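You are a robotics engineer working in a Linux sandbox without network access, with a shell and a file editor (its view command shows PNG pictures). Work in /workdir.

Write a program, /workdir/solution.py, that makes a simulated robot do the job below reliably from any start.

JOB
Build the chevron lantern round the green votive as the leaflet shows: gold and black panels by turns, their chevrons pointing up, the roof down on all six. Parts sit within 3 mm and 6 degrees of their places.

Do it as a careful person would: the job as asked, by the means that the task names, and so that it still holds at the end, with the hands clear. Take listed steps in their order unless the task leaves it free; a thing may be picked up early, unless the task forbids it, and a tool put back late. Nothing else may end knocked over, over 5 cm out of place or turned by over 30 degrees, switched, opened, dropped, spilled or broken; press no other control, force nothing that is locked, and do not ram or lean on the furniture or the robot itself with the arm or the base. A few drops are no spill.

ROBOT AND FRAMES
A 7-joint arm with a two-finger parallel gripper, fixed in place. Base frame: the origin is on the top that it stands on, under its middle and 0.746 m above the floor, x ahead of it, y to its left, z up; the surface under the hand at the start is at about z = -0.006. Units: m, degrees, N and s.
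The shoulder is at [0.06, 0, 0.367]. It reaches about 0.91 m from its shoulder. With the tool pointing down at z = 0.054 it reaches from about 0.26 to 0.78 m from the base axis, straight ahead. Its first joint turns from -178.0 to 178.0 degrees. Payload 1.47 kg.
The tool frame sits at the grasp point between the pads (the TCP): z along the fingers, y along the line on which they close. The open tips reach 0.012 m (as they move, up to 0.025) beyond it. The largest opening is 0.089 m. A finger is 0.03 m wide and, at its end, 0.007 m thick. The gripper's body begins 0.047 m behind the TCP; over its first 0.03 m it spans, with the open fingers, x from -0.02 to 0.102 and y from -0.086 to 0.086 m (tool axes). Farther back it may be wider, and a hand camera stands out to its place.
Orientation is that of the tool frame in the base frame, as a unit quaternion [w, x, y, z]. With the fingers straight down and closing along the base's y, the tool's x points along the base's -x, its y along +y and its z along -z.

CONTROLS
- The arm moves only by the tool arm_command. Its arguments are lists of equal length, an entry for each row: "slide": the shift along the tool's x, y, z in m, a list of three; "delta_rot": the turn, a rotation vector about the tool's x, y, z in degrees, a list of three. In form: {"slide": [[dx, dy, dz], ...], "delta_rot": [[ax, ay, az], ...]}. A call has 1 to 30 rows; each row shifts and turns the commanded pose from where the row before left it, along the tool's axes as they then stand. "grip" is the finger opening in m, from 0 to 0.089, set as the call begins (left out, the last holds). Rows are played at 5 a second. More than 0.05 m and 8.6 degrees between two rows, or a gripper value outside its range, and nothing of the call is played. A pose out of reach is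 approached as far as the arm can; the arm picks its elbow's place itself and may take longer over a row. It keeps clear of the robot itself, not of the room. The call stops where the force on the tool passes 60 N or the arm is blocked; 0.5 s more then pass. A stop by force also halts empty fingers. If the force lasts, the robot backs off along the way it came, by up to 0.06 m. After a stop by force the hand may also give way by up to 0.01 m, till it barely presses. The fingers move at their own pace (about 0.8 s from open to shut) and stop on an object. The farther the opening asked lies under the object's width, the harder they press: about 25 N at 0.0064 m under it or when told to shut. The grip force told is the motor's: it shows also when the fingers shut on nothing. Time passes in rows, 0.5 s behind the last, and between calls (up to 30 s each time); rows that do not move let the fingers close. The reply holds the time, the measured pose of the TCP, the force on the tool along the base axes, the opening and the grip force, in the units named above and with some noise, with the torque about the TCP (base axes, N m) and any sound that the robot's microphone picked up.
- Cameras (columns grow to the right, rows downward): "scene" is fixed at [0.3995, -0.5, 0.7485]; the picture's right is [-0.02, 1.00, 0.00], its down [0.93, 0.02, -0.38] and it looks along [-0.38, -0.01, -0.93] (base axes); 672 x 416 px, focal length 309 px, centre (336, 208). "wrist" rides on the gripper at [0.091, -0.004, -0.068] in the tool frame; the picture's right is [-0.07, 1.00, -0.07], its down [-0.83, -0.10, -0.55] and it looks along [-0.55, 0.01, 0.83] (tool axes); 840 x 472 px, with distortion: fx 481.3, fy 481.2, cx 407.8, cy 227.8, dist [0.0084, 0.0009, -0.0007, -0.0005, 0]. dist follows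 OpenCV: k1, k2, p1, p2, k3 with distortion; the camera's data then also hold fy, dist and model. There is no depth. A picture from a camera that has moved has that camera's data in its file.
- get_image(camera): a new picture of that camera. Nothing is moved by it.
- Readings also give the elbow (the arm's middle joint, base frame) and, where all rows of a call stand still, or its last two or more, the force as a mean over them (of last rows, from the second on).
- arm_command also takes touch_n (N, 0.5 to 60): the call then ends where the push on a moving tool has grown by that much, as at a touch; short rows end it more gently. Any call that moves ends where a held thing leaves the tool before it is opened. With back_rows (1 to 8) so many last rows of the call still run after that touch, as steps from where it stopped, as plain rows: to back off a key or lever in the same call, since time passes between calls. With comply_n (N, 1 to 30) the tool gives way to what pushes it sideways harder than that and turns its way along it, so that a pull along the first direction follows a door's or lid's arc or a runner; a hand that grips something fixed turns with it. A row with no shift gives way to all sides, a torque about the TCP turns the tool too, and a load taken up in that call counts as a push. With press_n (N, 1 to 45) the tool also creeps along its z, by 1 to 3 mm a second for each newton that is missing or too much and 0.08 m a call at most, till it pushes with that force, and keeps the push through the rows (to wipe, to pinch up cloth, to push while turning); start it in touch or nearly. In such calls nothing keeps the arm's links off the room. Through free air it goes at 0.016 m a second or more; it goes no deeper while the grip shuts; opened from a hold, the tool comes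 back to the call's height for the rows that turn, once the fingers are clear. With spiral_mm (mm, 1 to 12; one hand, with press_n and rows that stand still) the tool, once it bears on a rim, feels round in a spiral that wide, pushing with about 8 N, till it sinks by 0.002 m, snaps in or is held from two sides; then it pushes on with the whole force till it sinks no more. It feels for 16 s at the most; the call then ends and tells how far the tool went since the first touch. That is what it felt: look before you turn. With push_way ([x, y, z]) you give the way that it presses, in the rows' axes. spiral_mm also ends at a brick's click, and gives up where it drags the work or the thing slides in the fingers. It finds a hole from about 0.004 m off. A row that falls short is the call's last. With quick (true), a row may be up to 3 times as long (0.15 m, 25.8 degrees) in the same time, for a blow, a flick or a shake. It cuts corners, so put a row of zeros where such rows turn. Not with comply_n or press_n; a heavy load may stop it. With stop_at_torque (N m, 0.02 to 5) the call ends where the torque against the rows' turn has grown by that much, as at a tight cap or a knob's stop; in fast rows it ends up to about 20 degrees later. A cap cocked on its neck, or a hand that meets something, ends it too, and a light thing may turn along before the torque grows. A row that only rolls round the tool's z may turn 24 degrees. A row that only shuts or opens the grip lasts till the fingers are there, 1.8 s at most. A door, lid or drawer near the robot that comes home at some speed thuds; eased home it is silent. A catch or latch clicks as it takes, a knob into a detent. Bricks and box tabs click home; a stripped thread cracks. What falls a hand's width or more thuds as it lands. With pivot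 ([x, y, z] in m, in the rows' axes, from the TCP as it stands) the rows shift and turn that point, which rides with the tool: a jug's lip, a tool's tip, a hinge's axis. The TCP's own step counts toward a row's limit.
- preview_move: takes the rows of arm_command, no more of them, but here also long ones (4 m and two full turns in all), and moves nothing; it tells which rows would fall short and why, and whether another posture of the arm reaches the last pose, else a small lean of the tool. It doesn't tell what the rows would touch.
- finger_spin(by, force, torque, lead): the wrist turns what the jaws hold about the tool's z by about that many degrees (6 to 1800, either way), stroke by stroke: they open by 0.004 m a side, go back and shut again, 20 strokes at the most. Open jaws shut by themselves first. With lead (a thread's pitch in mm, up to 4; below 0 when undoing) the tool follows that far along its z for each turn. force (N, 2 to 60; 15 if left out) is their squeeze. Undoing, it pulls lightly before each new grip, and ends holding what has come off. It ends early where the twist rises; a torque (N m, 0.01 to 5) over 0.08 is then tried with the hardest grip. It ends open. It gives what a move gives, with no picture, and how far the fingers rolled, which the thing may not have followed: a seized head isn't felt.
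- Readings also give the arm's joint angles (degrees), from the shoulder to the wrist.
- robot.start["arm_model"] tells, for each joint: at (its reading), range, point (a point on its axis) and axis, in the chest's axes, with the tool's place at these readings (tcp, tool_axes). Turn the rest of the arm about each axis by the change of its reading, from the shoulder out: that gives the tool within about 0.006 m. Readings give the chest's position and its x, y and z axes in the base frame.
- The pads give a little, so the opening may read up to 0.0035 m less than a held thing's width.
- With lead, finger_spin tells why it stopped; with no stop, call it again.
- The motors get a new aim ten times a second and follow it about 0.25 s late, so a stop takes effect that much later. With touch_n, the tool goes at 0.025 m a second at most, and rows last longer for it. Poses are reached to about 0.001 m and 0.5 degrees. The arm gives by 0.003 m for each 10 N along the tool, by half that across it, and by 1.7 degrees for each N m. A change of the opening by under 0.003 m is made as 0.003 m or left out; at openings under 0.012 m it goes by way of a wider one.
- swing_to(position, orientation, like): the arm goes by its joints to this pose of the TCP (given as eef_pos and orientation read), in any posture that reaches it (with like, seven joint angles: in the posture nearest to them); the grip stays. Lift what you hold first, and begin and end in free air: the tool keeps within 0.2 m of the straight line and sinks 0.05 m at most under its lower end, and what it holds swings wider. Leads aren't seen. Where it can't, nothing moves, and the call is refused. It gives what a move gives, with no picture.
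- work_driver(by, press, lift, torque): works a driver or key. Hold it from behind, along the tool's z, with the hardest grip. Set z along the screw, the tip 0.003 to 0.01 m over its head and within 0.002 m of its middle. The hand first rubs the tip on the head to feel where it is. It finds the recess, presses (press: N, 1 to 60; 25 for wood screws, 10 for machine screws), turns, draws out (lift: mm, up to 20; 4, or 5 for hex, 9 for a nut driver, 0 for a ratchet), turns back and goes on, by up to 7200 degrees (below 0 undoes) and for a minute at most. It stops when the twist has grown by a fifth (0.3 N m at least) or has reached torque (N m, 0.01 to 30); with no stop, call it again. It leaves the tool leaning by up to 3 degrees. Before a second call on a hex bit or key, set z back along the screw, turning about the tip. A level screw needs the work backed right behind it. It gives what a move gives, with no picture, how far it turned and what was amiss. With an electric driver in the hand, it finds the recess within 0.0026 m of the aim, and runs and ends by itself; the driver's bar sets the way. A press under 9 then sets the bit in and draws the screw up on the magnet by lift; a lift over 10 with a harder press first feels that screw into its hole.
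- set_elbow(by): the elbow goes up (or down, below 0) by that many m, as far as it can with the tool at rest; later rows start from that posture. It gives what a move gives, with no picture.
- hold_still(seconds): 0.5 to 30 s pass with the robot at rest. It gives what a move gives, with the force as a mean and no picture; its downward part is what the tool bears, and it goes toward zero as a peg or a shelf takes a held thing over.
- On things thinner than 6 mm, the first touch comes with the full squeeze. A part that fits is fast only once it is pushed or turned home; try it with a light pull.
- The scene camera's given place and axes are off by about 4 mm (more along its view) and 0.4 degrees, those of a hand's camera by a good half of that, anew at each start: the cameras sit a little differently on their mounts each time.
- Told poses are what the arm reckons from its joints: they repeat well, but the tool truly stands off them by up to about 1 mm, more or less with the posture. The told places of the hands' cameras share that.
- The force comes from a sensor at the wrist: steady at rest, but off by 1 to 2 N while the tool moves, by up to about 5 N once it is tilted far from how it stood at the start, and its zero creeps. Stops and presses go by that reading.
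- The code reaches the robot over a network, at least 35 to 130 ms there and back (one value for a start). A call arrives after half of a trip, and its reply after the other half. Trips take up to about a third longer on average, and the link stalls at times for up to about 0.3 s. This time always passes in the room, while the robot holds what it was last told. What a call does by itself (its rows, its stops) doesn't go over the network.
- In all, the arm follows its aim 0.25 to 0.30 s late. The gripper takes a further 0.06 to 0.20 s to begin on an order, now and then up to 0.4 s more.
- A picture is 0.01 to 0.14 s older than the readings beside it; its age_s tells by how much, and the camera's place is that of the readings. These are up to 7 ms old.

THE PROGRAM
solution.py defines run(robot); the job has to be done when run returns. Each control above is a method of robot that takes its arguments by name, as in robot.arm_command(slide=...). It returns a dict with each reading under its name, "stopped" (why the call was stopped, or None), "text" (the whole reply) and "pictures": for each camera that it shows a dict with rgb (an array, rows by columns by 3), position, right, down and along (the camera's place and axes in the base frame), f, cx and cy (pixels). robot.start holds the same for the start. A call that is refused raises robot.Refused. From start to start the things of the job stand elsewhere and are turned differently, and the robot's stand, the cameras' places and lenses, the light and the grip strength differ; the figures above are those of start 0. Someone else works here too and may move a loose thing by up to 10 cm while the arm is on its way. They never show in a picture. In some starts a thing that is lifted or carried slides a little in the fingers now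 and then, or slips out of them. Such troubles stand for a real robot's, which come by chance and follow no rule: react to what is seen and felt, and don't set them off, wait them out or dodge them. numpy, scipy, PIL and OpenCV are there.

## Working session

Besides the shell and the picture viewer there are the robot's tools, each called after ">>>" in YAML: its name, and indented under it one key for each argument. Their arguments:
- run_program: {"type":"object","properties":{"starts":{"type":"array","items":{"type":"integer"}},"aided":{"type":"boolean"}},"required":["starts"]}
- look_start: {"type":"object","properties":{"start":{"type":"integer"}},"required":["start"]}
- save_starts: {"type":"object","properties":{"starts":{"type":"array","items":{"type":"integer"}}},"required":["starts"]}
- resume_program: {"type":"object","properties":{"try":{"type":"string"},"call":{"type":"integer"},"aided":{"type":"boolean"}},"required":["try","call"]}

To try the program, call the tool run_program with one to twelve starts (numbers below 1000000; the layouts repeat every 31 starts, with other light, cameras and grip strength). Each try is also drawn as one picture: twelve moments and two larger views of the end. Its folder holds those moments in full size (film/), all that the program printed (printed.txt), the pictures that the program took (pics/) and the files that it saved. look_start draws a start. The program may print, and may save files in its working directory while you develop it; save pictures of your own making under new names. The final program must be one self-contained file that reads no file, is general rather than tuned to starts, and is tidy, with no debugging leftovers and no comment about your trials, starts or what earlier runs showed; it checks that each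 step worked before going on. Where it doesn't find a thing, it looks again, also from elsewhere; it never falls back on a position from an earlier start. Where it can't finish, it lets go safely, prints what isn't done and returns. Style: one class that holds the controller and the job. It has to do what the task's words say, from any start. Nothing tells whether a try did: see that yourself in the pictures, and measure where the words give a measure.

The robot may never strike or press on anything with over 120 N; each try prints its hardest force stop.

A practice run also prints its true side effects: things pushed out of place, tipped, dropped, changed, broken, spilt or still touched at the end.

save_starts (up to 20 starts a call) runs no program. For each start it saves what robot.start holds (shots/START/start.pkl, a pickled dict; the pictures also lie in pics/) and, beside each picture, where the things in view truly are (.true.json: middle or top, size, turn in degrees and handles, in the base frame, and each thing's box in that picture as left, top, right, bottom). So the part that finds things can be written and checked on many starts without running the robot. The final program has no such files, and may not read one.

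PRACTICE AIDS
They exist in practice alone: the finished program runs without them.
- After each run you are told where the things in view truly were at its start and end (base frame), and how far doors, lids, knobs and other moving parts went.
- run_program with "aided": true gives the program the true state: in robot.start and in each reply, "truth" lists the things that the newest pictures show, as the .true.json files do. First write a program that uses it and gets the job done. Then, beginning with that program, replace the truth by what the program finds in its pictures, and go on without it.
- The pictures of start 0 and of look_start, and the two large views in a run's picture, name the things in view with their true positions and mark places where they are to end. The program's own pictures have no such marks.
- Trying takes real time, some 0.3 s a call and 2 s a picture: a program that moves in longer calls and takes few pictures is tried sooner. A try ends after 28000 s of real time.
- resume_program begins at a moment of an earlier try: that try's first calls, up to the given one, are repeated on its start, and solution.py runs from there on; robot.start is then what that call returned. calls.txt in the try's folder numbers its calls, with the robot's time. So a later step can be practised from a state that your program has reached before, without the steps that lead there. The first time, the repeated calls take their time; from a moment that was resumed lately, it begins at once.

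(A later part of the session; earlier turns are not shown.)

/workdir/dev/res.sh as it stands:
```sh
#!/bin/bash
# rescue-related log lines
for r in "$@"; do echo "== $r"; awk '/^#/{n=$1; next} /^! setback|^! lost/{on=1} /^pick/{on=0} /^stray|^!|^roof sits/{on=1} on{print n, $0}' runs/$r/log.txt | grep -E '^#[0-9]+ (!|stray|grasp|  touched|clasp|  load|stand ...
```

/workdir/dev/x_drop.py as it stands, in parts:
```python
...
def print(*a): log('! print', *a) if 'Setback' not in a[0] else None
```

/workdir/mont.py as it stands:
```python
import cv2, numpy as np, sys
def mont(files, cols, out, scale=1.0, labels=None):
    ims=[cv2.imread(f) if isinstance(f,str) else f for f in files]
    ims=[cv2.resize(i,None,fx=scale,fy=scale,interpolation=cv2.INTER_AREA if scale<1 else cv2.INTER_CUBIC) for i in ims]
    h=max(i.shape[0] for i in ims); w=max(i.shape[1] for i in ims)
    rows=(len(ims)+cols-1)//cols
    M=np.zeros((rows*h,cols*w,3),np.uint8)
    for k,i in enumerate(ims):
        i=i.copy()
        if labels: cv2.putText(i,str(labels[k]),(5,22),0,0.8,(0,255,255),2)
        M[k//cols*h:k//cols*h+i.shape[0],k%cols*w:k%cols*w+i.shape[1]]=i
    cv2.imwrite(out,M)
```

>>> run_program:
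  starts: [22,24,25,26,27,28]
  aided: true

```text
start 22: the program ran to its end; ended at 874 s after 419 calls; force stops 0; side effects: none; picture: runs/022_start22/film.png
truly, at the start (base frame, m): green votive middle [0.549, 0.27, 0.025], turned 113.0 degrees; gold chevron panel middle [0.291, 0.394, 0.053], turned 20.0 degrees; black chevron panel middle [0.217, 0.366, 0.053], turned 20.0 degrees; gold chevron panel middle [0.254, 0.496, 0.053], turned 20.0 degrees; black chevron panel middle [0.198, 0.418, 0.053], turned 20.0 degrees; gold chevron panel middle [0.179, 0.469, 0.053], turned 20.0 degrees; black chevron panel middle [0.272, 0.445, 0.053], turned 20.0 degrees; lantern roof middle [0.68, 0.457, 0.024], turned 109.0 degrees; lantern base middle [0.508, 0.432, 0.003], turned 38.0 degrees; panel holder middle [0.236, 0.429, 0.004], turned 20.0 degrees
truly, at the end (base frame, m): green votive middle [0.509, 0.432, 0.034], turned 128.0 degrees; gold chevron panel middle [0.553, 0.437, 0.053], turned 98.0 degrees; black chevron panel middle [0.537, 0.394, 0.053], turned 38.0 degrees; gold chevron panel middle [0.479, 0.469, 0.053], turned 38.0 degrees; black chevron panel middle [0.123, 0.436, 0.009], turned 83.0 degrees; gold chevron panel middle [0.491, 0.39, 0.053], turned -22.0 degrees; black chevron panel middle [0.461, 0.425, 0.053], turned 98.0 degrees; lantern roof middle [0.68, 0.457, 0.024], turned 109.0 degrees; pump stem middle [0.045, 0.384, 0.075], turned 14.0 degrees; pump stem middle [-0.02, 0.368, 0.075], turned 14.0 degrees; pump holder middle [0.012, 0.375, 0.023], turned 14.0 degrees; panel holder middle [0.236, 0.429, 0.004], turned 20.0 degrees; pump head middle [0.054, 0.266, 0.004], turned -33.0 degrees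; pump head middle [-0.009, 0.249, 0.004], turned 22.0 degrees

start 24: the program ran to its end; ended at 1232 s after 576 calls; force stops 0; side effects: gem head1 tipped; gem head1 was pushed out of place; picture: runs/022_start24/film.png
truly, at the start (base frame, m): green votive middle [0.756, -0.071, 0.025], turned -110.0 degrees; gold chevron panel middle [0.395, 0.069, 0.056], turned 4.0 degrees; black chevron panel middle [0.39, 0.128, 0.056], turned 4.0 degrees; gold chevron panel middle [0.476, 0.134, 0.056], turned 4.0 degrees; black chevron panel middle [0.481, 0.075, 0.056], turned 4.0 degrees; gold chevron panel middle [0.386, 0.187, 0.056], turned 4.0 degrees; black chevron panel middle [0.472, 0.194, 0.056], turned 4.0 degrees; lantern roof middle [0.882, 0.192, 0.024], turned 1.0 degrees; panel holder middle [0.433, 0.129, 0.002], turned 4.0 degrees; pump head middle [0.258, 0.147, 0.001], turned 48.0 degrees
truly, at the end (base frame, m): green votive middle [0.634, 0.126, 0.034], turned -88.0 degrees; gold chevron panel middle [0.586, 0.102, 0.056], turned -63.0 degrees; black chevron panel middle [0.332, 0.108, 0.009], turned -127.0 degrees; gold chevron panel middle [0.675, 0.099, 0.056], turned -123.0 degrees; black chevron panel middle [0.591, 0.152, 0.056], turned 57.0 degrees; gold chevron panel middle [0.635, 0.177, 0.056], turned -3.0 degrees; black chevron panel middle [0.63, 0.076, 0.056], turned -3.0 degrees; lantern roof middle [0.882, 0.192, 0.024], turned 1.0 degrees; pump stem middle [0.273, 0.35, 0.069], turned 2.0 degrees; pump stem middle [0.211, 0.349, 0.069], turned 2.0 degrees; panel holder middle [0.433, 0.124, 0.002], turned 3.0 degrees; pump holder middle [0.243, 0.349, 0.019], turned 2.0 degrees; pump head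 middle [0.207, 0.218, 0.001], turned -43.0 degrees; pump head middle [0.255, 0.108, 0.001], turned -89.0 degrees

start 25: the program ran to its end; ended at 925 s after 403 calls; force stops 0; side effects: none; picture: runs/022_start25/film.png
truly, at the start (base frame, m): green votive middle [0.635, 0.288, 0.022], turned -170.0 degrees; gold chevron panel middle [0.287, 0.316, 0.049], turned 24.0 degrees; black chevron panel middle [0.266, 0.362, 0.049], turned 24.0 degrees; gold chevron panel middle [0.355, 0.346, 0.049], turned 24.0 degrees; black chevron panel middle [0.334, 0.393, 0.049], turned 24.0 degrees; gold chevron panel middle [0.313, 0.439, 0.049], turned 24.0 degrees; black chevron panel middle [0.245, 0.409, 0.049], turned 24.0 degrees; lantern roof middle [0.676, 0.48, 0.021], turned -4.0 degrees; panel holder middle [0.301, 0.375, 0.003], turned 24.0 degrees; pump stem middle [0.053, 0.415, 0.076], turned 61.0 degrees; pump stem middle [0.021, 0.355, 0.076], turned 61.0 degrees; pump head middle [0.078, 0.263, 0.005], turned -17.0 degrees; lantern base middle [0.512, 0.303, 0.002], turned -5.0 degrees; pump holder middle [0.037, 0.384, 0.024], turned 61.0 degrees; lantern leaflet middle [0.376, 0.639, 0.118], turned 7.0 degrees; pump head middle [-0.017, 0.259, 0.005], turned 8.0 degrees
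truly, at the end (base frame, m): green votive middle [0.513, 0.307, 0.031], turned -163.0 degrees; gold chevron panel middle [0.216, 0.284, 0.025], turned -156.0 degrees; black chevron panel middle [0.265, 0.363, 0.049], turned 25.0 degrees; gold chevron panel middle [0.477, 0.334, 0.049], turned 54.0 degrees; black chevron panel middle [0.472, 0.288, 0.049], turned 114.0 degrees; gold chevron panel middle [0.347, 0.197, -0.006], turned -56.0 degrees; black chevron panel middle [0.547, 0.282, 0.049], turned 54.0 degrees; lantern roof middle [0.676, 0.48, 0.021], turned -4.0 degrees; lantern base middle [0.513, 0.307, 0.002], turned -6.0 degrees; panel holder middle [0.3, 0.375, 0.003], turned 25.0 degrees

start 26: the program ran to its end; ended at 719 s after 327 calls; force stops 0; side effects: none; picture: runs/022_start26/film.png
truly, at the start (base frame, m): green votive middle [0.671, -0.018, 0.027], turned -176.0 degrees; gold chevron panel middle [0.419, 0.257, 0.057], turned -14.0 degrees; black chevron panel middle [0.405, 0.203, 0.057], turned -14.0 degrees; gold chevron panel middle [0.511, 0.291, 0.057], turned -14.0 degrees; black chevron panel middle [0.484, 0.183, 0.057], turned -14.0 degrees; gold chevron panel middle [0.432, 0.311, 0.057], turned -14.0 degrees; black chevron panel middle [0.497, 0.237, 0.057], turned -14.0 degrees; lantern roof middle [0.832, 0.171, 0.026], turned -170.0 degrees
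truly, at the end (base frame, m): green votive middle [0.665, 0.184, 0.036], turned -159.0 degrees; gold chevron panel middle [0.707, 0.203, 0.057], turned -65.0 degrees; black chevron panel middle [0.703, 0.156, 0.057], turned 55.0 degrees; gold chevron panel middle [0.626, 0.211, 0.057], turned 55.0 degrees; black chevron panel middle [0.452, 0.048, -0.004], turned -83.0 degrees; gold chevron panel middle [0.66, 0.137, 0.057], turned -5.0 degrees; black chevron panel middle [0.62, 0.163, 0.057], turned 115.0 degrees; lantern roof middle [0.832, 0.171, 0.026], turned -170.0 degrees; panel holder middle [0.458, 0.244, 0.006], turned -14.0 degrees; lantern base middle [0.664, 0.184, 0.006], turned -5.0 degrees

start 27: the program ran to its end; ended at 777 s after 330 calls; force stops 0; side effects: none; picture: runs/022_start27/film.png
truly, at the start (base frame, m): green votive middle [0.711, 0.252, 0.023], turned -158.0 degrees; gold chevron panel middle [0.23, 0.194, 0.05], turned -12.0 degrees; black chevron panel middle [0.315, 0.23, 0.05], turned -12.0 degrees; gold chevron panel middle [0.326, 0.281, 0.05], turned -12.0 degrees; black chevron panel middle [0.241, 0.245, 0.05], turned -12.0 degrees; gold chevron panel middle [0.304, 0.179, 0.05], turned -12.0 degrees; black chevron panel middle [0.252, 0.296, 0.05], turned -12.0 degrees; lantern roof middle [0.704, 0.406, 0.022], turned -111.0 degrees; panel holder middle [0.278, 0.235, 0.003], turned -12.0 degrees; lantern base middle [0.491, 0.374, 0.002], turned 17.0 degrees
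truly, at the end (base frame, m): green votive middle [0.492, 0.374, 0.031], turned -138.0 degrees; gold chevron panel middle [0.205, 0.122, -0.006], turned -18.0 degrees; black chevron panel middle [0.315, 0.23, 0.05], turned -12.0 degrees; gold chevron panel middle [0.331, 0.337, 0.006], turned -14.0 degrees; black chevron panel middle [0.241, 0.245, 0.05], turned -12.0 degrees; gold chevron panel middle [0.477, 0.416, 0.05], turned 17.0 degrees; black chevron panel middle [0.252, 0.296, 0.05], turned -12.0 degrees; lantern roof middle [0.704, 0.406, 0.022], turned -111.0 degrees; panel holder middle [0.278, 0.235, 0.003], turned -12.0 degrees; lantern base middle [0.491, 0.374, 0.002], turned 17.0 degrees; lantern leaflet middle [0.359, 0.552, 0.128], turned 17.0 degrees

start 28: the program ran to its end; ended at 1217 s after 505 calls; force stops 0; side effects: none; picture: runs/022_start28/film.png
truly, at the start (base frame, m): green votive middle [0.749, -0.023, 0.031], turned 10.0 degrees; gold chevron panel middle [0.303, 0.235, 0.062], turned 9.0 degrees; black chevron panel middle [0.312, 0.176, 0.062], turned 9.0 degrees; gold chevron panel middle [0.397, 0.189, 0.062], turned 9.0 degrees; black chevron panel middle [0.388, 0.248, 0.062], turned 9.0 degrees; gold chevron panel middle [0.294, 0.294, 0.062], turned 9.0 degrees; black chevron panel middle [0.379, 0.307, 0.062], turned 9.0 degrees; lantern roof middle [0.796, 0.133, 0.03], turned -28.0 degrees; lantern base middle [0.541, 0.114, 0.008], turned -55.0 degrees; panel holder middle [0.346, 0.239, 0.008], turned 9.0 degrees; pump stem middle [0.163, 0.315, 0.075], turned -20.0 degrees
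truly, at the end (base frame, m): green votive middle [0.542, 0.114, 0.041], turned 25.0 degrees; gold chevron panel middle [0.5, 0.085, 0.062], turned -55.0 degrees; black chevron panel middle [0.583, 0.142, 0.062], turned -55.0 degrees; gold chevron panel middle [0.588, 0.091, 0.062], turned 65.0 degrees; gold chevron panel middle [0.537, 0.164, 0.062], turned 5.0 degrees; black chevron panel middle [0.496, 0.135, 0.062], turned 65.0 degrees; lantern roof middle [0.542, 0.114, 0.144], turned -55.0 degrees; lantern base middle [0.542, 0.114, 0.008], turned -55.0 degrees; panel holder middle [0.346, 0.239, 0.008], turned 9.0 degrees; lantern leaflet middle [0.677, 0.441, 0.128], turned -14.0 degrees; pump stem middle [0.163, 0.315, 0.075], turned -20.0 degrees
```

```bash
cd /workdir; dev/res.sh 022_start22 022_start26
```

```text
== 022_start22
#68 ! setback t143 practice drop 2
#89 stray tilt 6.26 sup 0.71 seen 0.87 middle [0.2936 0.3858 0.0522] TRUE g err [-0.4 -2.2 -0.8] tilt 5
#89 stray stands in ('holder', 3)
#125 ! setback t267 practice drop 4
#144 stray tilt 103.52 sup 0.80 seen 0.99 middle [0.1241 0.4386 0.0082] TRUE b err [ 0.1 -1.4 -0.8] tilt 103
#144 ! no grasp
#170 stray tilt 103.45 sup 0.79 seen 0.99 middle [0.1245 0.4387 0.0082] TRUE b err [ 0.5 -1.3 -0.8] tilt 103
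#170 grasp edge lean 7 twist -86 then 105 cost 0.29 [0. 0.018 0.031]
#176   touched 1.0 short [0.1 0. 1. ]
#176 clasp gap 0.0476 want 0.0481 [-0.4 -0.3 3. ]
#183   load tilt 135.03 sup 0.84 seen 0.96 [ 1.32 11.15 9.77 31.97 -0.11 0.13]
#183 stand None
#183 ! setback t385 there is no room to lay a panel down
#207 stray tilt 103.37 sup 0.77 seen 0.99 middle [0.1241 0.4377 0.0082] TRUE b err [ 0.1 -1.3 -0.8] tilt 103
#207 grasp edge lean 7 twist -86 then 105 cost 0.29 [0. 0.018 0.031]
#213   touched 1.0 short [-0.2 -0.8 2. ]
#213 clasp gap 0.0476 want 0.0481 [ 0. -0.1 3.7]
#220   load tilt 135.04 sup 0.86 seen 0.96 [ 1.34 11.36 9.61 32.05 0.12 -0.15]
#220 stand None
#220 ! setback t462 there is no room to lay a panel down
#244 stray tilt 103.03 sup 0.77 seen 1.00 middle [0.1236 0.4364 0.0081] TRUE b err [ 0.6 -1.6 -0.9] tilt 103
#244 grasp edge lean 8 twist -86 then 105 cost 0.30 [0. 0.018 0.031]
#250   touched 0.6 short [-0.4 0. 1.4]
#250 clasp gap 0.0476 want 0.0481 [-0.4 1.8 2.6]
#257   load tilt 134.44 sup 0.88 seen 0.96 [ 1.54 11.36 9.86 31.85 -0.51 1.42]
#257 stand None
#257 ! setback t539 there is no room to lay a panel down
#281 stray tilt 103.15 sup 0.78 seen 0.99 middle [0.1236 0.4365 0.0081] TRUE b err [ 0.6 -1.5 -0.9] tilt 103
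#281 grasp edge lean 6 twist -86 then 105 cost 0.29 [0. 0.018 0.031]
#287   touched 2.0 short [ 0.2 -0.4 1.5]
#287 clasp gap 0.0476 want 0.0481 [0.3 0.2 0.9]
#294   load tilt 134.96 sup 0.88 seen 0.96 [ 1.01 11.59 9.28 32.11 0.38 -0.62]
#294 stand None
#294 ! setback t616 there is no room to lay a panel down
#318 stray tilt 103.09 sup 0.78 seen 0.99 middle [0.1235 0.4358 0.0078] TRUE b err [ 0.5 -1.2 -1.2] tilt 103
#318 grasp edge lean 7 twist -86 then 105 cost 0.29 [0. 0.018 0.031]
#324   touched 1.8 short [0.3 0.2 1.6]
#324 clasp gap 0.0476 want 0.0481 [0.3 0.1 0.8]
#331   load tilt 134.88 sup 0.86 seen 0.96 [ 1.21 12.01 9.35 32.15 0.08 0.04]
#331 stand None
#331 ! setback t694 there is no room to lay a panel down
#355 stray tilt 103.13 sup 0.78 seen 1.00 middle [0.1229 0.435 0.0081] TRUE b err [-0.1 -2. -0.9] tilt 103
#355 grasp edge lean 7 twist -86 then 105 cost 0.29 [0. 0.018 0.031]
#361   touched 1.4 short [ 0.3 -0.1 0.7]
#361 clasp gap 0.0476 want 0.0481 [ 0.1 -1.1 3.4]
#368   load tilt 134.93 sup 0.85 seen 0.96 [ 1.12 11.59 9.38 32.02 -0.05 0.41]
#368 stand None
#368 ! setback t771 there is no room to lay a panel down
#392 stray tilt 102.76 sup 0.78 seen 0.99 middle [0.1224 0.4343 0.0076] TRUE b err [ 0.4 -1.7 -1.4] tilt 103
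#392 grasp edge lean 7 twist -86 then 105 cost 0.29 [0. 0.018 0.031]
#398   touched 2.3 short [0.2 0.1 1.7]
#398 clasp gap 0.0476 want 0.0481 [-0.1 1.1 4.2]
#405   load tilt 135.00 sup 0.84 seen 0.96 [ 1.75 7.8 10.72 32.41 0.2 -0.13]
#405 stand None
#405 ! setback t847 there is no room to lay a panel down
#405 ! print Not done: setting the panels, putting on the roof
== 022_start26
#84 ! setback t175 practice drop 3
#105 stray tilt 90.46 sup 0.85 seen 0.85 middle [0.4138 0.2955 0.0197] TRUE b err [-0.2 0.5 0.7] tilt 90
#105 grasp edge lean 40 twist -54 then 50 cost 0.94 [-0. 0.019 0.09 ]
#111   touched -1.4 short [-1. -0.5 0.6]
#111 clasp gap 0.0485 want 0.0486 [-0.6 -0.4 -0.1]
#118   load tilt 89.78 sup 0.99 seen 0.77 [ 0.1 -1.22 0.4 -0.79 -0.16 0.28]
#118 stand ((('holder', 3), 180), 'lean 49 twist 34', array([ 51., 64., -1., 62., -18., 100., -21.]))
#124   load tilt 0.04 sup 0.92 seen 0.77 [ 0. -0.05 -0.01 0.01 0.01 0.01]
#124  slid 0.9
#124  down at [ 0.43 -0.23 -0.78 -0.06 -0.19 0.03]
#154 ! setback t326 practice drop 4
#173 stray tilt 90.85 sup 0.76 seen 0.80 middle [0.3818 0.1631 0.0087] TRUE b err [0.8 0.1 0.7] tilt 90
#173 ! no grasp
#199 stray tilt 90.80 sup 0.83 seen 0.94 middle [0.3814 0.1628 0.0086] TRUE b err [ 0.4 -0.2 0.6] tilt 90
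#199 ! no grasp
#199 ! setback t427 no panel is left that can be taken
#213 stray tilt 90.43 sup 0.83 seen 0.95 middle [0.3813 0.1626 0.0086] TRUE b err [ 0.3 -0.4 0.6] tilt 90
#213 ! no grasp
#213 ! setback t464 no panel is left that can be taken
#227 stray tilt 90.40 sup 0.86 seen 0.96 middle [0.3814 0.1626 0.0087] TRUE b err [ 0.4 -0.4 0.7] tilt 90
#227 ! no grasp
#227 ! setback t500 no panel is left that can be taken
#241 stray tilt 90.55 sup 0.84 seen 0.91 middle [0.3813 0.1628 0.0088] TRUE b err [ 0.3 -0.2 0.8] tilt 90
#241 ! no grasp
#241 ! setback t537 no panel is left that can be taken
#255 stray tilt 90.39 sup 0.85 seen 0.89 middle [0.3813 0.1627 0.0086] TRUE b err [ 0.3 -0.3 0.6] tilt 90
#255 ! no grasp
#255 ! setback t573 no panel is left that can be taken
#273 stray tilt 90.71 sup 0.82 seen 0.89 middle [0.3814 0.1626 0.0087] TRUE b err [ 0.4 -0.4 0.7] tilt 90
#273 grasp edge lean 26 twist -37 then 95 cost 1.02 [ 0. -0.023 0.035]
#279   touched 1.2 short [-0.1 0.7 0.4]
#279 clasp gap 0.0000 want 0.0486 [ 0.1 0.3 -0.1]
#279 ! setback t630 the fingers missed a part
#301 stray tilt 90.00 sup 0.86 seen 0.86 middle [ 0.3804 0.1596 -0.0029] TRUE b err [0.4 0.6 1.1] tilt 90
#301 grasp edge lean 0 twist -45 then 90 cost 0.45 [-0. 0.019 0.098]
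#307   touched 0.6 short [0.1 0.1 0.1]
#307 clasp gap 0.0485 want 0.0486 [-0.1 0. -0.4]
#314   load tilt 90.22 sup 0.99 seen 0.74 [ 0.93 -0.13 0.39 0.05 -0.46 -0.08]
#314 stand None
#314 lay flat 0 0 0.45 6.932919129163196
#314 ! setback t712 a fallen panel has to be gripped anew
#314 ! print Not done: setting the panels, putting on the roof
```

```bash
cd /workdir && dev/res.sh 022_start24 022_start25 022_start27 022_start28 | sed -E 's/ TRUE . err / e/; s/ middle//; s/ seen [0-9.]+//; s/^#//; s/ want [0-9.]+//; s/(short) .*/\1/; s/setback t[0-9]+//; s/array//' | cut -c1-120
```

```text
== 022_start24
36 !  practice drop 0
62 stray tilt 34.10 sup 0.91 [0.476 0.1652 0.0602] e[-1. 0.2 -0.8] tilt 34
62 grasp edge lean 19 twist 69 then 15 cost 0.34 [0. 0.012 0.087]
68 clasp gap 0.0519 [ 0.1 -0.2 0.3]
73   load tilt 33.59 sup 0.69 [-1.12 1.25 -1.29 -0.41 0.36 -2.17]
73 stand ((('base', 2), 0), 'lean 15 twist 20', ([ 6., 31., 5., 126., 19., 10., -38.]))
79   load tilt 2.43 sup 0.70 [ 0.11 0.76 -2.07 2.36 0.06 0.23]
79  slid -2.2
79  down at [-0.62 -0.55 13.69 -0.33 3.45 -0.24]
79 ! insertion failed ('base', 2) [-0.75 -0.56 -4.79 -0.33 3.45 -0.24]
87   load tilt 1.25 sup 0.64 [ 0.72 0.24 1.7 0.9 -0.66 0.96]
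87  slid -1.0
87  down at [-0.12 0.64 13.35 -0.09 3.68 -0.66]
87 ! insertion failed ('base', 2) [-0.19 0.63 -3.92 -0.09 3.68 -0.66]
95   load tilt 0.68 sup 0.62 [ 0.23 0.02 1.36 0.6 -0.28 0.91]
95  slid -0.2
95  down at [ 0.21 1.23 13.06 -0.31 3.21 -0.67]
95 ! insertion failed ('base', 2) [ 0.2 1.23 -3.41 -0.31 3.21 -0.67]
103   load tilt 2.76 sup 0.58 [ 0.53 -0.98 -13.89 -2.13 -1.64 -1.12]
103  slid -7.6
103  down at [-0.23 -0.76 14.84 0.06 4.39 -0.24]
103 ! insertion failed ('base', 2) [-0.81 -0.75 -9.04 0.06 4.39 -0.24]
111   load tilt 1.63 sup 0.58 [ 0.79 1.27 0.39 1.36 -0.91 -0.42]
111  slid -7.1
111  down at [ 0.83 2.09 13.62 -0.19 3.34 -0.79]
111 ! insertion failed ('base', 2) [ 0.42 2.07 -9.74 -0.19 3.34 -0.79]
119   load tilt 4.67 sup 0.57 [ 0.54 6.6 -18.23 4.64 0.94 -3.12]
119 ! insertion failed ('base', 2) [ -6.37 -2.69 -17.43 0.11 4.94 0.01]
119 !  a panel does not go into its slot
147 stray tilt 84.76 sup 0.98 [0.4756 0.1326 0.0203] e[-0.4 0.6 0.3] tilt 85
147 ! no grasp
173 stray tilt 84.77 sup 0.97 [0.4756 0.1326 0.0202] e[-0.4 0.6 0.2] tilt 85
173 ! no grasp
199 stray tilt 84.77 sup 0.98 [0.4756 0.1327 0.0202] e[-0.4 0.7 0.2] tilt 85
199 ! no grasp
203 !  practice drop 2
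222 stray tilt 89.93 sup 0.94 [0.4656 0.131 0.0181] e[-0.4 0. -0.9] tilt 90
222 grasp edge lean 15 twist 73 then 105 cost 0.32 [-0. 0.017 0.033]
228   touched 5.5 short
228 !  something is in the fingers' way
250 stray tilt 88.76 sup 0.53 [0.4672 0.1154 0.0191] e[ 1.2 -15.6 0.1] tilt 90
260 stray tilt 86.78 sup 0.60 [0.466 0.1334 0.0252] e[0. 2.4 6.2] tilt 90
260 grasp edge lean 21 twist 73 then 105 cost 0.72 [0. 0.021 0.033]
266   touched -0.8 short
266 clasp gap 0.0000 [0.4 0.1 4. ]
266 !  the fingers missed a part
284 stray tilt 90.07 sup 0.92 [0.4978 0.1359 0.0176] e[-0.2 -0.1 -1.4] tilt 90
284 ! no grasp
294 stray tilt 89.97 sup 0.91 [0.4981 0.1356 0.0177] e[ 0.1 -0.4 -1.3] tilt 90
294 grasp edge lean 2 twist 70 then 90 cost 0.23 [0. 0.014 0.024]
300   touched 4.5 short
300 clasp gap 0.0517 [-0.2 -0.2 0.1]
307   load tilt 90.26 sup 0.94 [-0.38 1.92 -0.15 0.08 0.29 2.1 ]
307 stand None
307 lay flat 0 0 0.45 -7.539722354245102
307 !  a fallen panel has to be gripped anew
330 stray tilt 89.32 sup 0.91 [0.4846 0.1334 0.0152] e[-0.4 0.4 -0.8] tilt 90
330 grasp edge lean 44 twist 74 then 45 cost 1.44 [-0. 0.022 0.074]
336   touched 1.4 short
336 clasp gap 0.0517 [-0.2 0.9 4.3]
343   load tilt 82.96 sup 0.91 [ -0. -12.07 3.06 -6.38 0.4 -0.32]
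343 stand ((('holder', 4), 0), 'lean 39 twist -107', ([ 38., 36., -3., 115., -38., 57., 150.]))
349   load tilt 0.88 sup 0.62 [ 0.34 -1.94 -0.5 -0.61 0.59 -0.36]
349  slid 13.6
349  down at [ 2.54 0.16 13.58 -0.16 2.51 0.09]
349 ! insertion failed ('holder', 4) [ 3.13 0.2 10.88 -0.16 2.51 0.09]
357   load tilt 5.85 sup 0.70 [-2.55 -2.2 24.53 -0.8 -5.68 -0.31]
357  slid 40.5
357  down at [ 2.15 -0.55 12.87 -0.46 1.53 -0.18]
357 ! insertion failed ('holder', 4) [ 3.23 -0.23 37.07 -0.46 1.53 -0.18]
365   load tilt 2.45 sup 0.66 [-0.8 -2.25 0.17 -0.84 -2.38 -0.19]
365  slid 40.8
365  down at [ 2.7 1.51 12.81 0.1 1.73 -0.13]
365 ! insertion failed ('holder', 4) [ 3.92 1.44 37.28 0.1 1.73 -0.13]
373   load tilt 2.81 sup 0.63 [ 2.86 -2.24 4.38 -0.87 -2.53 -0.14]
373  slid 45.0
373  down at [ 8.34 0.11 12.5 -0.26 -1.04 0.04]
373 ! insertion failed ('holder', 4) [ 7.52 0.32 41.22 -0.26 -1.04 0.04]
381   load tilt 0.82 sup 0.63 [-0.2 -2.31 -8.49 -0.84 0.1 -0.09]
381  slid 36.1
381  down at [ 4.82 2.86 13.64 0.25 2.81 -0.07]
381 ! insertion failed ('holder', 4) [ 6.59 2.7 33.42 0.25 2.81 -0.07]
389   load tilt 1.02 sup 0.68 [ -0.56 -2.25 -10.45 -0.77 0.96 -0.13]
389  slid 25.3
389  down at [ 5.73 -1.64 13.33 0.1 2.84 -0.13]
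389 ! insertion failed ('holder', 4) [ 6.99 -1.68 22.31 0.1 2.84 -0.13]
389 !  a panel does not go into its slot
419 stray tilt 90.00 sup 0.99 [ 0.4461 -0.0531 -0.0083] e[-0.9 -0.1 -0.3] tilt 90
419 grasp edge lean 45 twist 1 then 45 cost 1.30 [-0. 0.022 0.074]
425   touched 0.7 short
425 clasp gap 0.0517 [1.3 1.5 2.6]
432   load tilt 89.72 sup 0.98 [-0.91 -0.59 0.03 -0.24 0.28 0.2 ]
432 stand ((('holder', 2), 0), 'lean 45 twist 60', ([ 50., 37., -2., 117., -32., 65., -20.]))
438   load tilt 0.41 sup 0.85 [ 0.02 -0.09 -0.02 0.01 -0.01 -0. ]
438  slid 1.7
438  down at [ 0.02 -0.31 -0.97 -0.13 0.02 -0.01]
458 stray tilt 89.59 sup 0.96 [0.4843 0.128 0.0153] e[-0.7 0. -0.7] tilt 90
458 grasp edge lean 55 twist -111 then 35 cost 2.22 [-0. -0.021 0.115]
464   touched 1.4 short
464 clasp gap 0.0517 [-0.1 0.9 4.5]
471   load tilt 89.52 sup 0.98 [-0.93 -0.81 0.28 0.22 0.76 -0.37]
471 stand ((('holder', 5), 180), 'lean 35 twist 66', ([ 41., 34., -2., 109., -29., 63., -35.]))
477   load tilt 0.59 sup 0.97 [ 0.02 0.43 -0.05 -0.31 -0.07 -0.28]
477  slid 1.7
477  down at [-0.5 -0.64 -0.92 -0.17 0.1 0.16]
539 ! lost 1158.2 [0.5042 0.1406 0.2583] stopped in row 9: the held thing left the tool; the commanded pose is now the m
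539 !  a part slipped out of the fingers
557 stray tilt 103.90 sup 0.80 [0.3027 0.1947 0.0054] e[-0.3 0.7 0.4] tilt 103
557 grasp edge lean 44 twist 134 then 60 cost 1.86 [0. 0.023 0.04 ]
563   touched -2.3 short
563 clasp gap 0.0517 [0.7 1.2 2.4]
570   load tilt 103.24 sup 0.85 [ 0.38 0.2 0.43 -0.69 -0.02 -0.41]
570 stand ((('holder', 5), 180), 'lean 59 twist 72', ([ -7., 45., 6., 121., 74., 58., -163.]))
570 ! lost 1223.7 [0.3157 0.1919 0.2387] stopped in row 5: the held thing left the tool; the commanded pose is now the m
570 !  a part slipped out of the fingers
570 ! print Not done: setting the panels, putting on the roof
== 022_start25
36 !  practice drop 0
57 stray tilt 90.56 sup 0.93 [0.3031 0.4411 0.0143] e[-0.9 0.1 -0.7] tilt 90
57 ! no grasp
83 stray tilt 90.44 sup 0.92 [0.3031 0.441 0.0143] e[-0.9 0. -0.7] tilt 90
83 ! no grasp
87 ! lost 195.9 [0.2888 0.3139 0.2269] stopped in row 4: the held thing left the tool; the commanded pose is now the mea
87 !  a part slipped out of the fingers
105 stray tilt 90.50 sup 0.92 [0.3031 0.441 0.014 ] e[-0.9 0. -1. ] tilt 90
105 ! no grasp
115 stray tilt 89.47 sup 0.93 [0.3078 0.4299 0.0121] e[ 3.8 -11.1 -2.9] tilt 90
115 ! no grasp
141 stray tilt 90.17 sup 0.94 [0.3034 0.4409 0.0139] e[-0.6 -0.1 -1.1] tilt 90
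141 ! no grasp
151 stray tilt 91.03 sup 0.46 [0.3067 0.4319 0.0127] e[ 2.7 -9.1 -2.3] tilt 90
167 stray tilt 89.84 sup 0.93 [0.3027 0.4412 0.0144] e[-1.3 0.2 -0.6] tilt 90
167 ! no grasp
199 stray tilt 89.64 sup 0.63 [0.2984 0.4531 0.0147] e[-5.6 12.1 -0.3] tilt 90
199 grasp edge lean 15 twist 52 then 75 cost 0.82 [-0. -0.025 0.071]
205   touched -1.3 short
205 !  the arm stopped: stopped in row 2: the held thing left the tool; the commanded pose is now the measured one
223 stray tilt 90.48 sup 0.90 [0.2902 0.4375 0.0129] e[-0.8 0.5 -2.1] tilt 90
223 ! no grasp
233 stray tilt 90.44 sup 0.92 [0.2902 0.4376 0.0145] e[-0.8 0.6 -0.5] tilt 90
233 grasp edge lean 20 twist -134 then 110 cost 1.07 [0. 0.023 0.055]
239   touched 2.3 short
239 clasp gap 0.0000 [0.5 1. 3.8]
239 !  the fingers missed a part
257 stray tilt 89.85 sup 0.91 [0.2679 0.4279 0.0143] e[-0.1 0.9 -0.7] tilt 90
257 grasp edge lean 20 twist -129 then 110 cost 1.34 [-0. -0.026 0.055]
263   touched -0.8 short
263 clasp gap 0.0445 [-0.8 0. 0.6]
270   load tilt 89.99 sup 0.96 [-0.55 0.63 1.38 -0.16 0.29 0.88]
270 stand None
270 lay flat 180 -30 0.4 34.10689837893602
270 !  a fallen panel has to be gripped anew
293 stray tilt 90.00 sup 0.79 [ 0.3396 0.2225 -0.0073] e[-0.4 1.5 -1.3] tilt 90
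293 grasp edge lean 0 twist -34 then 90 cost 0.34 [0. 0.019 0.049]
299   touched 2.9 short
299 clasp gap 0.0445 [-0.8 0.4 0.5]
306   load tilt 89.90 sup 0.99 [ 0.11 0.52 -1.03 -0.05 -0.36 0.05]
306 stand None
306 lay flat 0 0 0.4 34.12343320608855
306 ! lost 721.9 [0.3415 0.2231 0.2266] stopped in row 5: the held thing left the tool; the commanded pose is now the me
306 !  a part slipped out of the fingers
322 stray tilt 90.00 sup 0.95 [ 0.3479 0.2069 -0.0073] e[-0.1 0.9 -1.3] tilt 90
322 grasp edge lean 30 twist 133 then 60 cost 1.34 [0. 0.024 0.089]
328   touched 3.2 short
328 clasp gap 0.0445 [-0.6 0.6 0.2]
328 ! lost 779.9 [0.3078 0.2119 0.0936] stopped in row 4: the held thing left the tool; the commanded pose is now the me
328 !  a part slipped out of the fingers
348 stray tilt 90.00 sup 0.94 [ 0.348 0.2077 -0.0073] e[-0. 0.7 -1.3] tilt 90
348 grasp edge lean 30 twist 132 then 60 cost 1.34 [0. 0.024 0.089]
354   touched 3.2 short
354 clasp gap 0.0445 [-0.1 0.9 -0.4]
361   load tilt 89.34 sup 0.95 [ 1.77 0.17 -1.65 -0.61 -1.02 -0.04]
361 stand ((('holder', 4), 180), 'lean 59 twist 63', ([ 25., 34., 5., 128., 84., 56., -160.]))
361 ! lost 844.5 [0.3082 0.2127 0.16 ] stopped in row 3: the held thing left the tool; the commanded pose is now the mea
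361 !  a part slipped out of the fingers
377 stray tilt 90.00 sup 0.95 [ 0.351 0.2067 -0.0073] e[-0. 0.7 -1.3] tilt 90
377 grasp edge lean 0 twist -39 then 90 cost 0.35 [0. 0.019 0.049]
383   touched 2.9 short
383 clasp gap 0.0445 [-0.5 0.7 -0.3]
390   load tilt 89.88 sup 0.98 [ 0.41 0.87 -0.98 -0.05 -0.42 0.02]
390 stand None
390 lay flat 0 0 0.4 34.213721295056715
390 !  a fallen panel has to be gripped anew
390 ! print Not done: setting the panels, putting on the roof
== 022_start27
36 !  practice drop 0
57 stray tilt 103.35 sup 0.89 [0.3326 0.338 0.0083] e[1.6 1. 2.3] tilt 103
57 ! no grasp
83 stray tilt 103.70 sup 0.94 [0.3323 0.3377 0.0078] e[1.3 0.7 1.8] tilt 103
83 ! no grasp
87 !  practice drop 1
106 stray tilt 103.27 sup 0.91 [0.3324 0.3376 0.0081] e[1.4 0.6 2.1] tilt 103
106 ! no grasp
116 stray tilt 90.00 sup 0.89 [ 0.205 0.1233 -0.0039] e[0. 1.3 2.1] tilt 90
116 grasp edge lean 20 twist 41 then 110 cost 0.66 [-0. 0.023 0.099]
116 !  the arm stopped: row 4 (row 4: the arm would meet the robot's body; short
136 stray tilt 103.78 sup 0.92 [0.3322 0.3377 0.0081] e[1.2 0.7 2.1] tilt 103
136 ! no grasp
150 stray tilt 90.00 sup 0.83 [ 0.2054 0.1233 -0.0039] e[0.4 1.3 2.1] tilt 90
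150 grasp edge lean 20 twist 40 then 110 cost 0.66 [-0. 0.023 0.099]
150 !  the arm stopped: row 4 (row 4: the arm would meet the robot's body; short
170 stray tilt 103.69 sup 0.90 [0.3323 0.3375 0.0081] e[1.3 0.5 2.1] tilt 103
170 ! no grasp
184 stray tilt 90.00 sup 0.87 [ 0.2053 0.1235 -0.0039] e[0.3 1.5 2.1] tilt 90
184 grasp edge lean 20 twist 40 then 110 cost 0.66 [0. 0.023 0.099]
184 !  the arm stopped: row 4 (row 4: the arm would meet the robot's body; short
204 stray tilt 103.43 sup 0.95 [0.3323 0.3376 0.008 ] e[1.3 0.6 2. ] tilt 103
204 ! no grasp
218 stray tilt 90.00 sup 0.86 [ 0.2053 0.1232 -0.0039] e[0.3 1.2 2.1] tilt 90
218 grasp edge lean 20 twist 41 then 110 cost 0.66 [0. 0.023 0.099]
218 !  the arm stopped: row 4 (row 4: the arm would meet the robot's body; short
238 stray tilt 103.37 sup 0.92 [0.3325 0.3376 0.0081] e[1.5 0.6 2.1] tilt 103
238 ! no grasp
252 stray tilt 90.00 sup 0.86 [ 0.2053 0.1233 -0.0039] e[0.3 1.3 2.1] tilt 90
252 grasp edge lean 20 twist 40 then 110 cost 0.66 [-0. 0.023 0.099]
252 !  the arm stopped: row 4 (row 4: the arm would meet the robot's body; short
272 stray tilt 103.63 sup 0.94 [0.3323 0.3376 0.0081] e[1.3 0.6 2.1] tilt 103
272 ! no grasp
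286 stray tilt 90.00 sup 0.85 [ 0.2054 0.1234 -0.0039] e[0.4 1.4 2.1] tilt 90
286 grasp edge lean 20 twist 41 then 110 cost 0.66 [0. 0.023 0.099]
286 !  the arm stopped: row 4 (row 4: the arm would meet the robot's body; short
306 stray tilt 103.63 sup 0.91 [0.3324 0.3376 0.0084] e[1.4 0.6 2.4] tilt 103
306 ! no grasp
320 stray tilt 90.00 sup 0.84 [ 0.2052 0.1235 -0.0039] e[0.2 1.5 2.1] tilt 90
320 grasp edge lean 20 twist 40 then 110 cost 0.66 [-0. 0.023 0.099]
320 !  the arm stopped: row 4 (row 4: the arm would meet the robot's body; short
320 ! print Not done: setting the panels, putting on the roof
== 022_start28
35 !  practice drop 0
68 stray tilt 90.96 sup 0.87 [0.3455 0.1769 0.0466] e[ 0.5 -0.1 0.6] tilt 90
68 ! no grasp
106 stray tilt 89.70 sup 0.79 [0.3455 0.1767 0.0472] e[ 0.5 -0.3 1.2] tilt 90
106 ! no grasp
144 stray tilt 91.14 sup 0.84 [0.3454 0.1769 0.0467] e[ 0.4 -0.1 0.7] tilt 90
144 ! no grasp
170 stray tilt 2.23 sup 0.47 [0.4885 0.1381 0.0707] e[-6.5 3.1 8.7] tilt 0
186 stray tilt 90.75 sup 0.85 [0.3454 0.1771 0.0467] e[0.4 0.1 0.7] tilt 90
186 ! no grasp
190 !  practice drop 3
215 stray tilt 90.17 sup 0.81 [0.3304 0.2351 0.0471] e[0.4 0.1 1.1] tilt 90
215 grasp face lean 5 twist -27 then 85 cost 0.11 [0.026 0. 0.023]
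221 clasp gap 0.0032 [-0.6 -0.1 1.7]
226 stand None
226 lay flat 135 0 0.4 -16.733344088704555
226 !  a fallen panel has to be gripped anew
255 stray tilt 2.44 sup 0.47 [0.4883 0.1396 0.0708] e[-6.7 4.6 8.8] tilt 0
265 stray tilt 94.96 sup 0.53 [ 0.3832 -0.1021 0.0033] e[0.2 3.9 5.3] tilt 90
275 stray tilt 90.00 sup 0.95 [ 0.3835 -0.1062 -0.0017] e[ 0.5 -0.2 0.3] tilt 90
275 grasp edge lean 0 twist -1 then 90 cost 0.37 [0. 0.018 0.093]
281   touched 0.8 short
281 clasp gap 0.0519 [-0.3 0. 0.3]
288   load tilt 90.31 sup 0.97 [0.2 0.53 0.71 0.23 0.08 0.02]
288 stand None
288 lay flat 0 0 0.4 -16.699733383707592
288 !  a fallen panel has to be gripped anew
311 stray tilt 90.00 sup 0.97 [ 0.3863 -0.098 -0.0017] e[ 0.3 -0. 0.3] tilt 90
311 grasp edge lean 40 twist -0 then 50 cost 1.09 [0. 0.023 0.072]
317   touched 1.5 short
317 clasp gap 0.0519 [0.1 0.1 0.3]
324   load tilt 89.79 sup 0.91 [-0.11 -0.28 0.66 -0.17 -0.14 0.13]
324 stand ((('holder', 2), 0), 'lean 50 twist 45', ([ 69., 45., -1., 103., -23., 79., -17.]))
330   load tilt 0.13 sup 0.93 [ 0.02 -0.26 0. -0.03 -0. 0.08]
330  slid 1.3
330  down at [ 0.11 -0.7 -0.67 -0.25 0.1 -0.07]
350 stray tilt 6.18 sup 0.38 [0.4909 0.0781 0.0676] e[-7.1 -5.9 5.6] tilt 2
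360 stray tilt 4.99 sup 0.40 [0.5332 0.1789 0.0855] e[-3.8 14.9 23.5] tilt 0
370 stray tilt 90.84 sup 0.87 [0.3451 0.1776 0.0463] e[0.1 0.6 0.3] tilt 90
370 grasp face lean 11 twist -16 then 85 cost 0.14 [-0.026 -0. 0.023]
376 clasp gap 0.0032 [0. 0.2 0.4]
381 stand None
381 lay flat -45 0 0.45 -16.72735635500115
381 !  a fallen panel has to be gripped anew
404 stray tilt 90.00 sup 0.95 [ 0.4319 -0.1209 -0.0017] e[0.9 0.1 0.3] tilt 90
404 grasp edge lean 40 twist -2 then 50 cost 1.16 [0. 0.023 0.108]
410   touched 1.4 short
410 clasp gap 0.0519 [-0.1 0.2 0.7]
417   load tilt 88.49 sup 0.91 [ 1.23 -1.32 0.6 -1.61 -0.74 -0.09]
417 stand ((('holder', 1), 180), 'lean 49 twist -122', ([ 16., 10., -0., 157., 86., 48., 17.]))
423   load tilt 0.70 sup 0.77 [ 0.07 -0.78 0.03 0.73 -0.01 0.31]
423  slid 1.5
423  down at [-0.52 -0.12 -0.96 -0.15 0.09 0.08]
505 roof sits tilt 0.07 sup 0.89 [ 0.26 0.31 -0.29 0.07 -0. -0.11]
505 ! print The lantern is built.
```

```bash
cd /workdir && for r in runs/0{15,16,17,18,19,20,22}_start*; do echo -n "$(basename $r): "; grep -E '^ slid|^! lost|^  load.*(seen 0.[0-5])' $r/log.txt | awk '/slid/{printf "%s ", $2} /lost/{printf "LOST(z%s) ", $6} /load/{n=NF; printf "L[%s] ", $(NF-3)}' | cut -c1-200; echo; done
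```

```text
015_start10: L[0.22] -0.9 2.3 -1.0 6.5 -0.6 -0.8 LOST(z0.2048]) 

015_start18: L[-0.01] 19.7 19.9 19.7 19.9 

015_start5: L[-0.14] 5.9 23.8 -1.0 -0.8 -0.9 5.2 

015_start8: L[0.05] -1.0 -0.7 -0.8 -0.1 -1.1 

016_start1: L[0.31] -0.7 4.1 LOST(z-0.2148) 

016_start10: L[0.17] 17.8 2.1 -0.7 -0.6 6.0 4.7 -0.7 

016_start16: L[0.11] -0.8 -0.2 -0.6 -0.7 -0.8 21.3 L[0.28] L[-0.05] 

016_start17: L[0.15] 0.0 -0.3 -0.4 -0.6 -0.1 -0.2 

016_start18: L[0.1] -0.5 -0.3 0.2 4.4 -0.4 -0.5 L[0.31] L[-0.05] 

016_start19: 9.7 -0.6 10.9 -0.9 -0.6 -0.8 

016_start4: -0.7 -0.3 -0.1 -0.3 -0.4 -0.3 

016_start8: L[-0.01] -0.9 -0.5 -1.0 -0.9 -0.6 -0.1 

017_start11: L[0.36] -0.9 -0.9 -0.8 -0.7 -1.0 -0.9 

017_start12: L[0.19] -1.0 -0.8 -0.8 -1.0 -0.8 -0.6 L[1.06] L[-0.03] 

017_start13: L[-0.05] -0.4 14.6 -0.2 3.7 LOST(z0.2456]) 

017_start14: L[-0.1] -0.2 -0.3 5.4 4.8 4.7 -0.3 

017_start15: L[0.05] -0.8 LOST(z0.2488]) 

017_start2: L[-0.07] -0.2 -0.2 -0.7 -1.0 -0.9 -1.0 

017_start20: 
017_start21: L[0.02] -0.7 -0.8 -0.9 -0.7 -1.0 -0.9 

017_start3: L[0.07] -0.7 -0.8 -0.7 -0.5 -0.7 -0.7 

017_start6: L[-0.2] -0.8 -0.6 -0.9 5.6 3.7 -0.5 L[-0.02] L[-0.06] 

017_start7: L[-0.05] -0.8 0.0 -0.6 -0.7 -0.4 -0.4 

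017_start9: L[0.16] -0.5 -0.8 -0.8 -0.8 -0.6 -0.8 

018_start12: 
018_start13: 
018_start20: 
019_start22: 
019_start23: 
019_start24: 
019_start25: 
019_start26: 
019_start27: 
020_start22: L[-0.03] -0.1 5.0 1.8 -0.4 -0.5 5.4 2.9 -0.7 LOST(z0.0214]) 1.2 -0.0 -0.2 -0.4 2.4 2.7 

020_start23: -0.7 -0.7 -0.2 -1.2 4.8 -0.6 -0.6 -0.4 

020_start25: L[-0.15] LOST(z0.0453]) LOST(z0.0607]) 

020_start26: L[0.24] -0.2 -0.0 0.1 -0.6 0.4 3.4 3.4 3.5 3.3 0.1 3.3 

022_start22: L[0.04] 0.3 -0.2 -0.5 -0.2 -0.2 

022_start24: L[-0.29] -2.2 -1.0 -0.2 -7.6 -7.1 3.2 3.6 13.6 40.5 40.8 45.0 36.1 25.3 1.7 1.7 0.2 0.2 0.3 LOST(z0.2583]) LOST(z0.2387]) 

022_start25: L[-0.01] -0.2 LOST(z0.2269]) 3.8 -0.6 LOST(z0.2266]) LOST(z0.0936]) LOST(z0.16) 

022_start26: L[0.22] -0.1 -0.1 -0.1 0.9 -0.6 -0.5 

022_start27: L[0.05] -0.2 

022_start28: L[0.05] -0.3 -0.5 -0.3 1.3 1.5 -0.5 -0.6 -0.4 
```

```bash
cd /workdir && cat dev/pic.py; python3 dev/pic.py 022_start24 73,79,343,349,557,570 2 0.8; python3 - <<'E'
import pickle
c=pickle.load(open('/workdir/runs/022_start24/rec.pkl','rb'))
last=None
for i,(n,k,o) in enumerate(c):
    if isinstance(o,dict) and 'truth' in o:
        h=[(t['centre'],t['tilt']) for t in o['truth'] if t['name']=='pump head' and t['centre'][1]<0.18]
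        if h and h!=last: print(i,n,h); last=h
E
```

```text
import pickle,sys,glob,cv2,numpy as np
sys.path.insert(0,'/workdir')
from mont import mont
d=sorted(glob.glob('/workdir/runs/'+sys.argv[1]))[-1]
c=pickle.load(open(d+'/rec.pkl','rb'))
ids=[int(x) for x in sys.argv[2].split(',')]
ims=[(255*(cv2.imdecode(list(c[i][2]['pictures'].values())[-1]['rgb'],1)/255.)**0.7).astype(np.uint8)[...,::-1] for i in ids]
mont(ims,int(sys.argv[3]),'/workdir/tmp/p.png',float(sys.argv[4]),ids)
0 start [([0.258, 0.147, 0.001], 0)]
542 arm_command [([0.255, 0.107, 0.001], 179)]
543 arm_command [([0.255, 0.108, 0.001], 180)]
```

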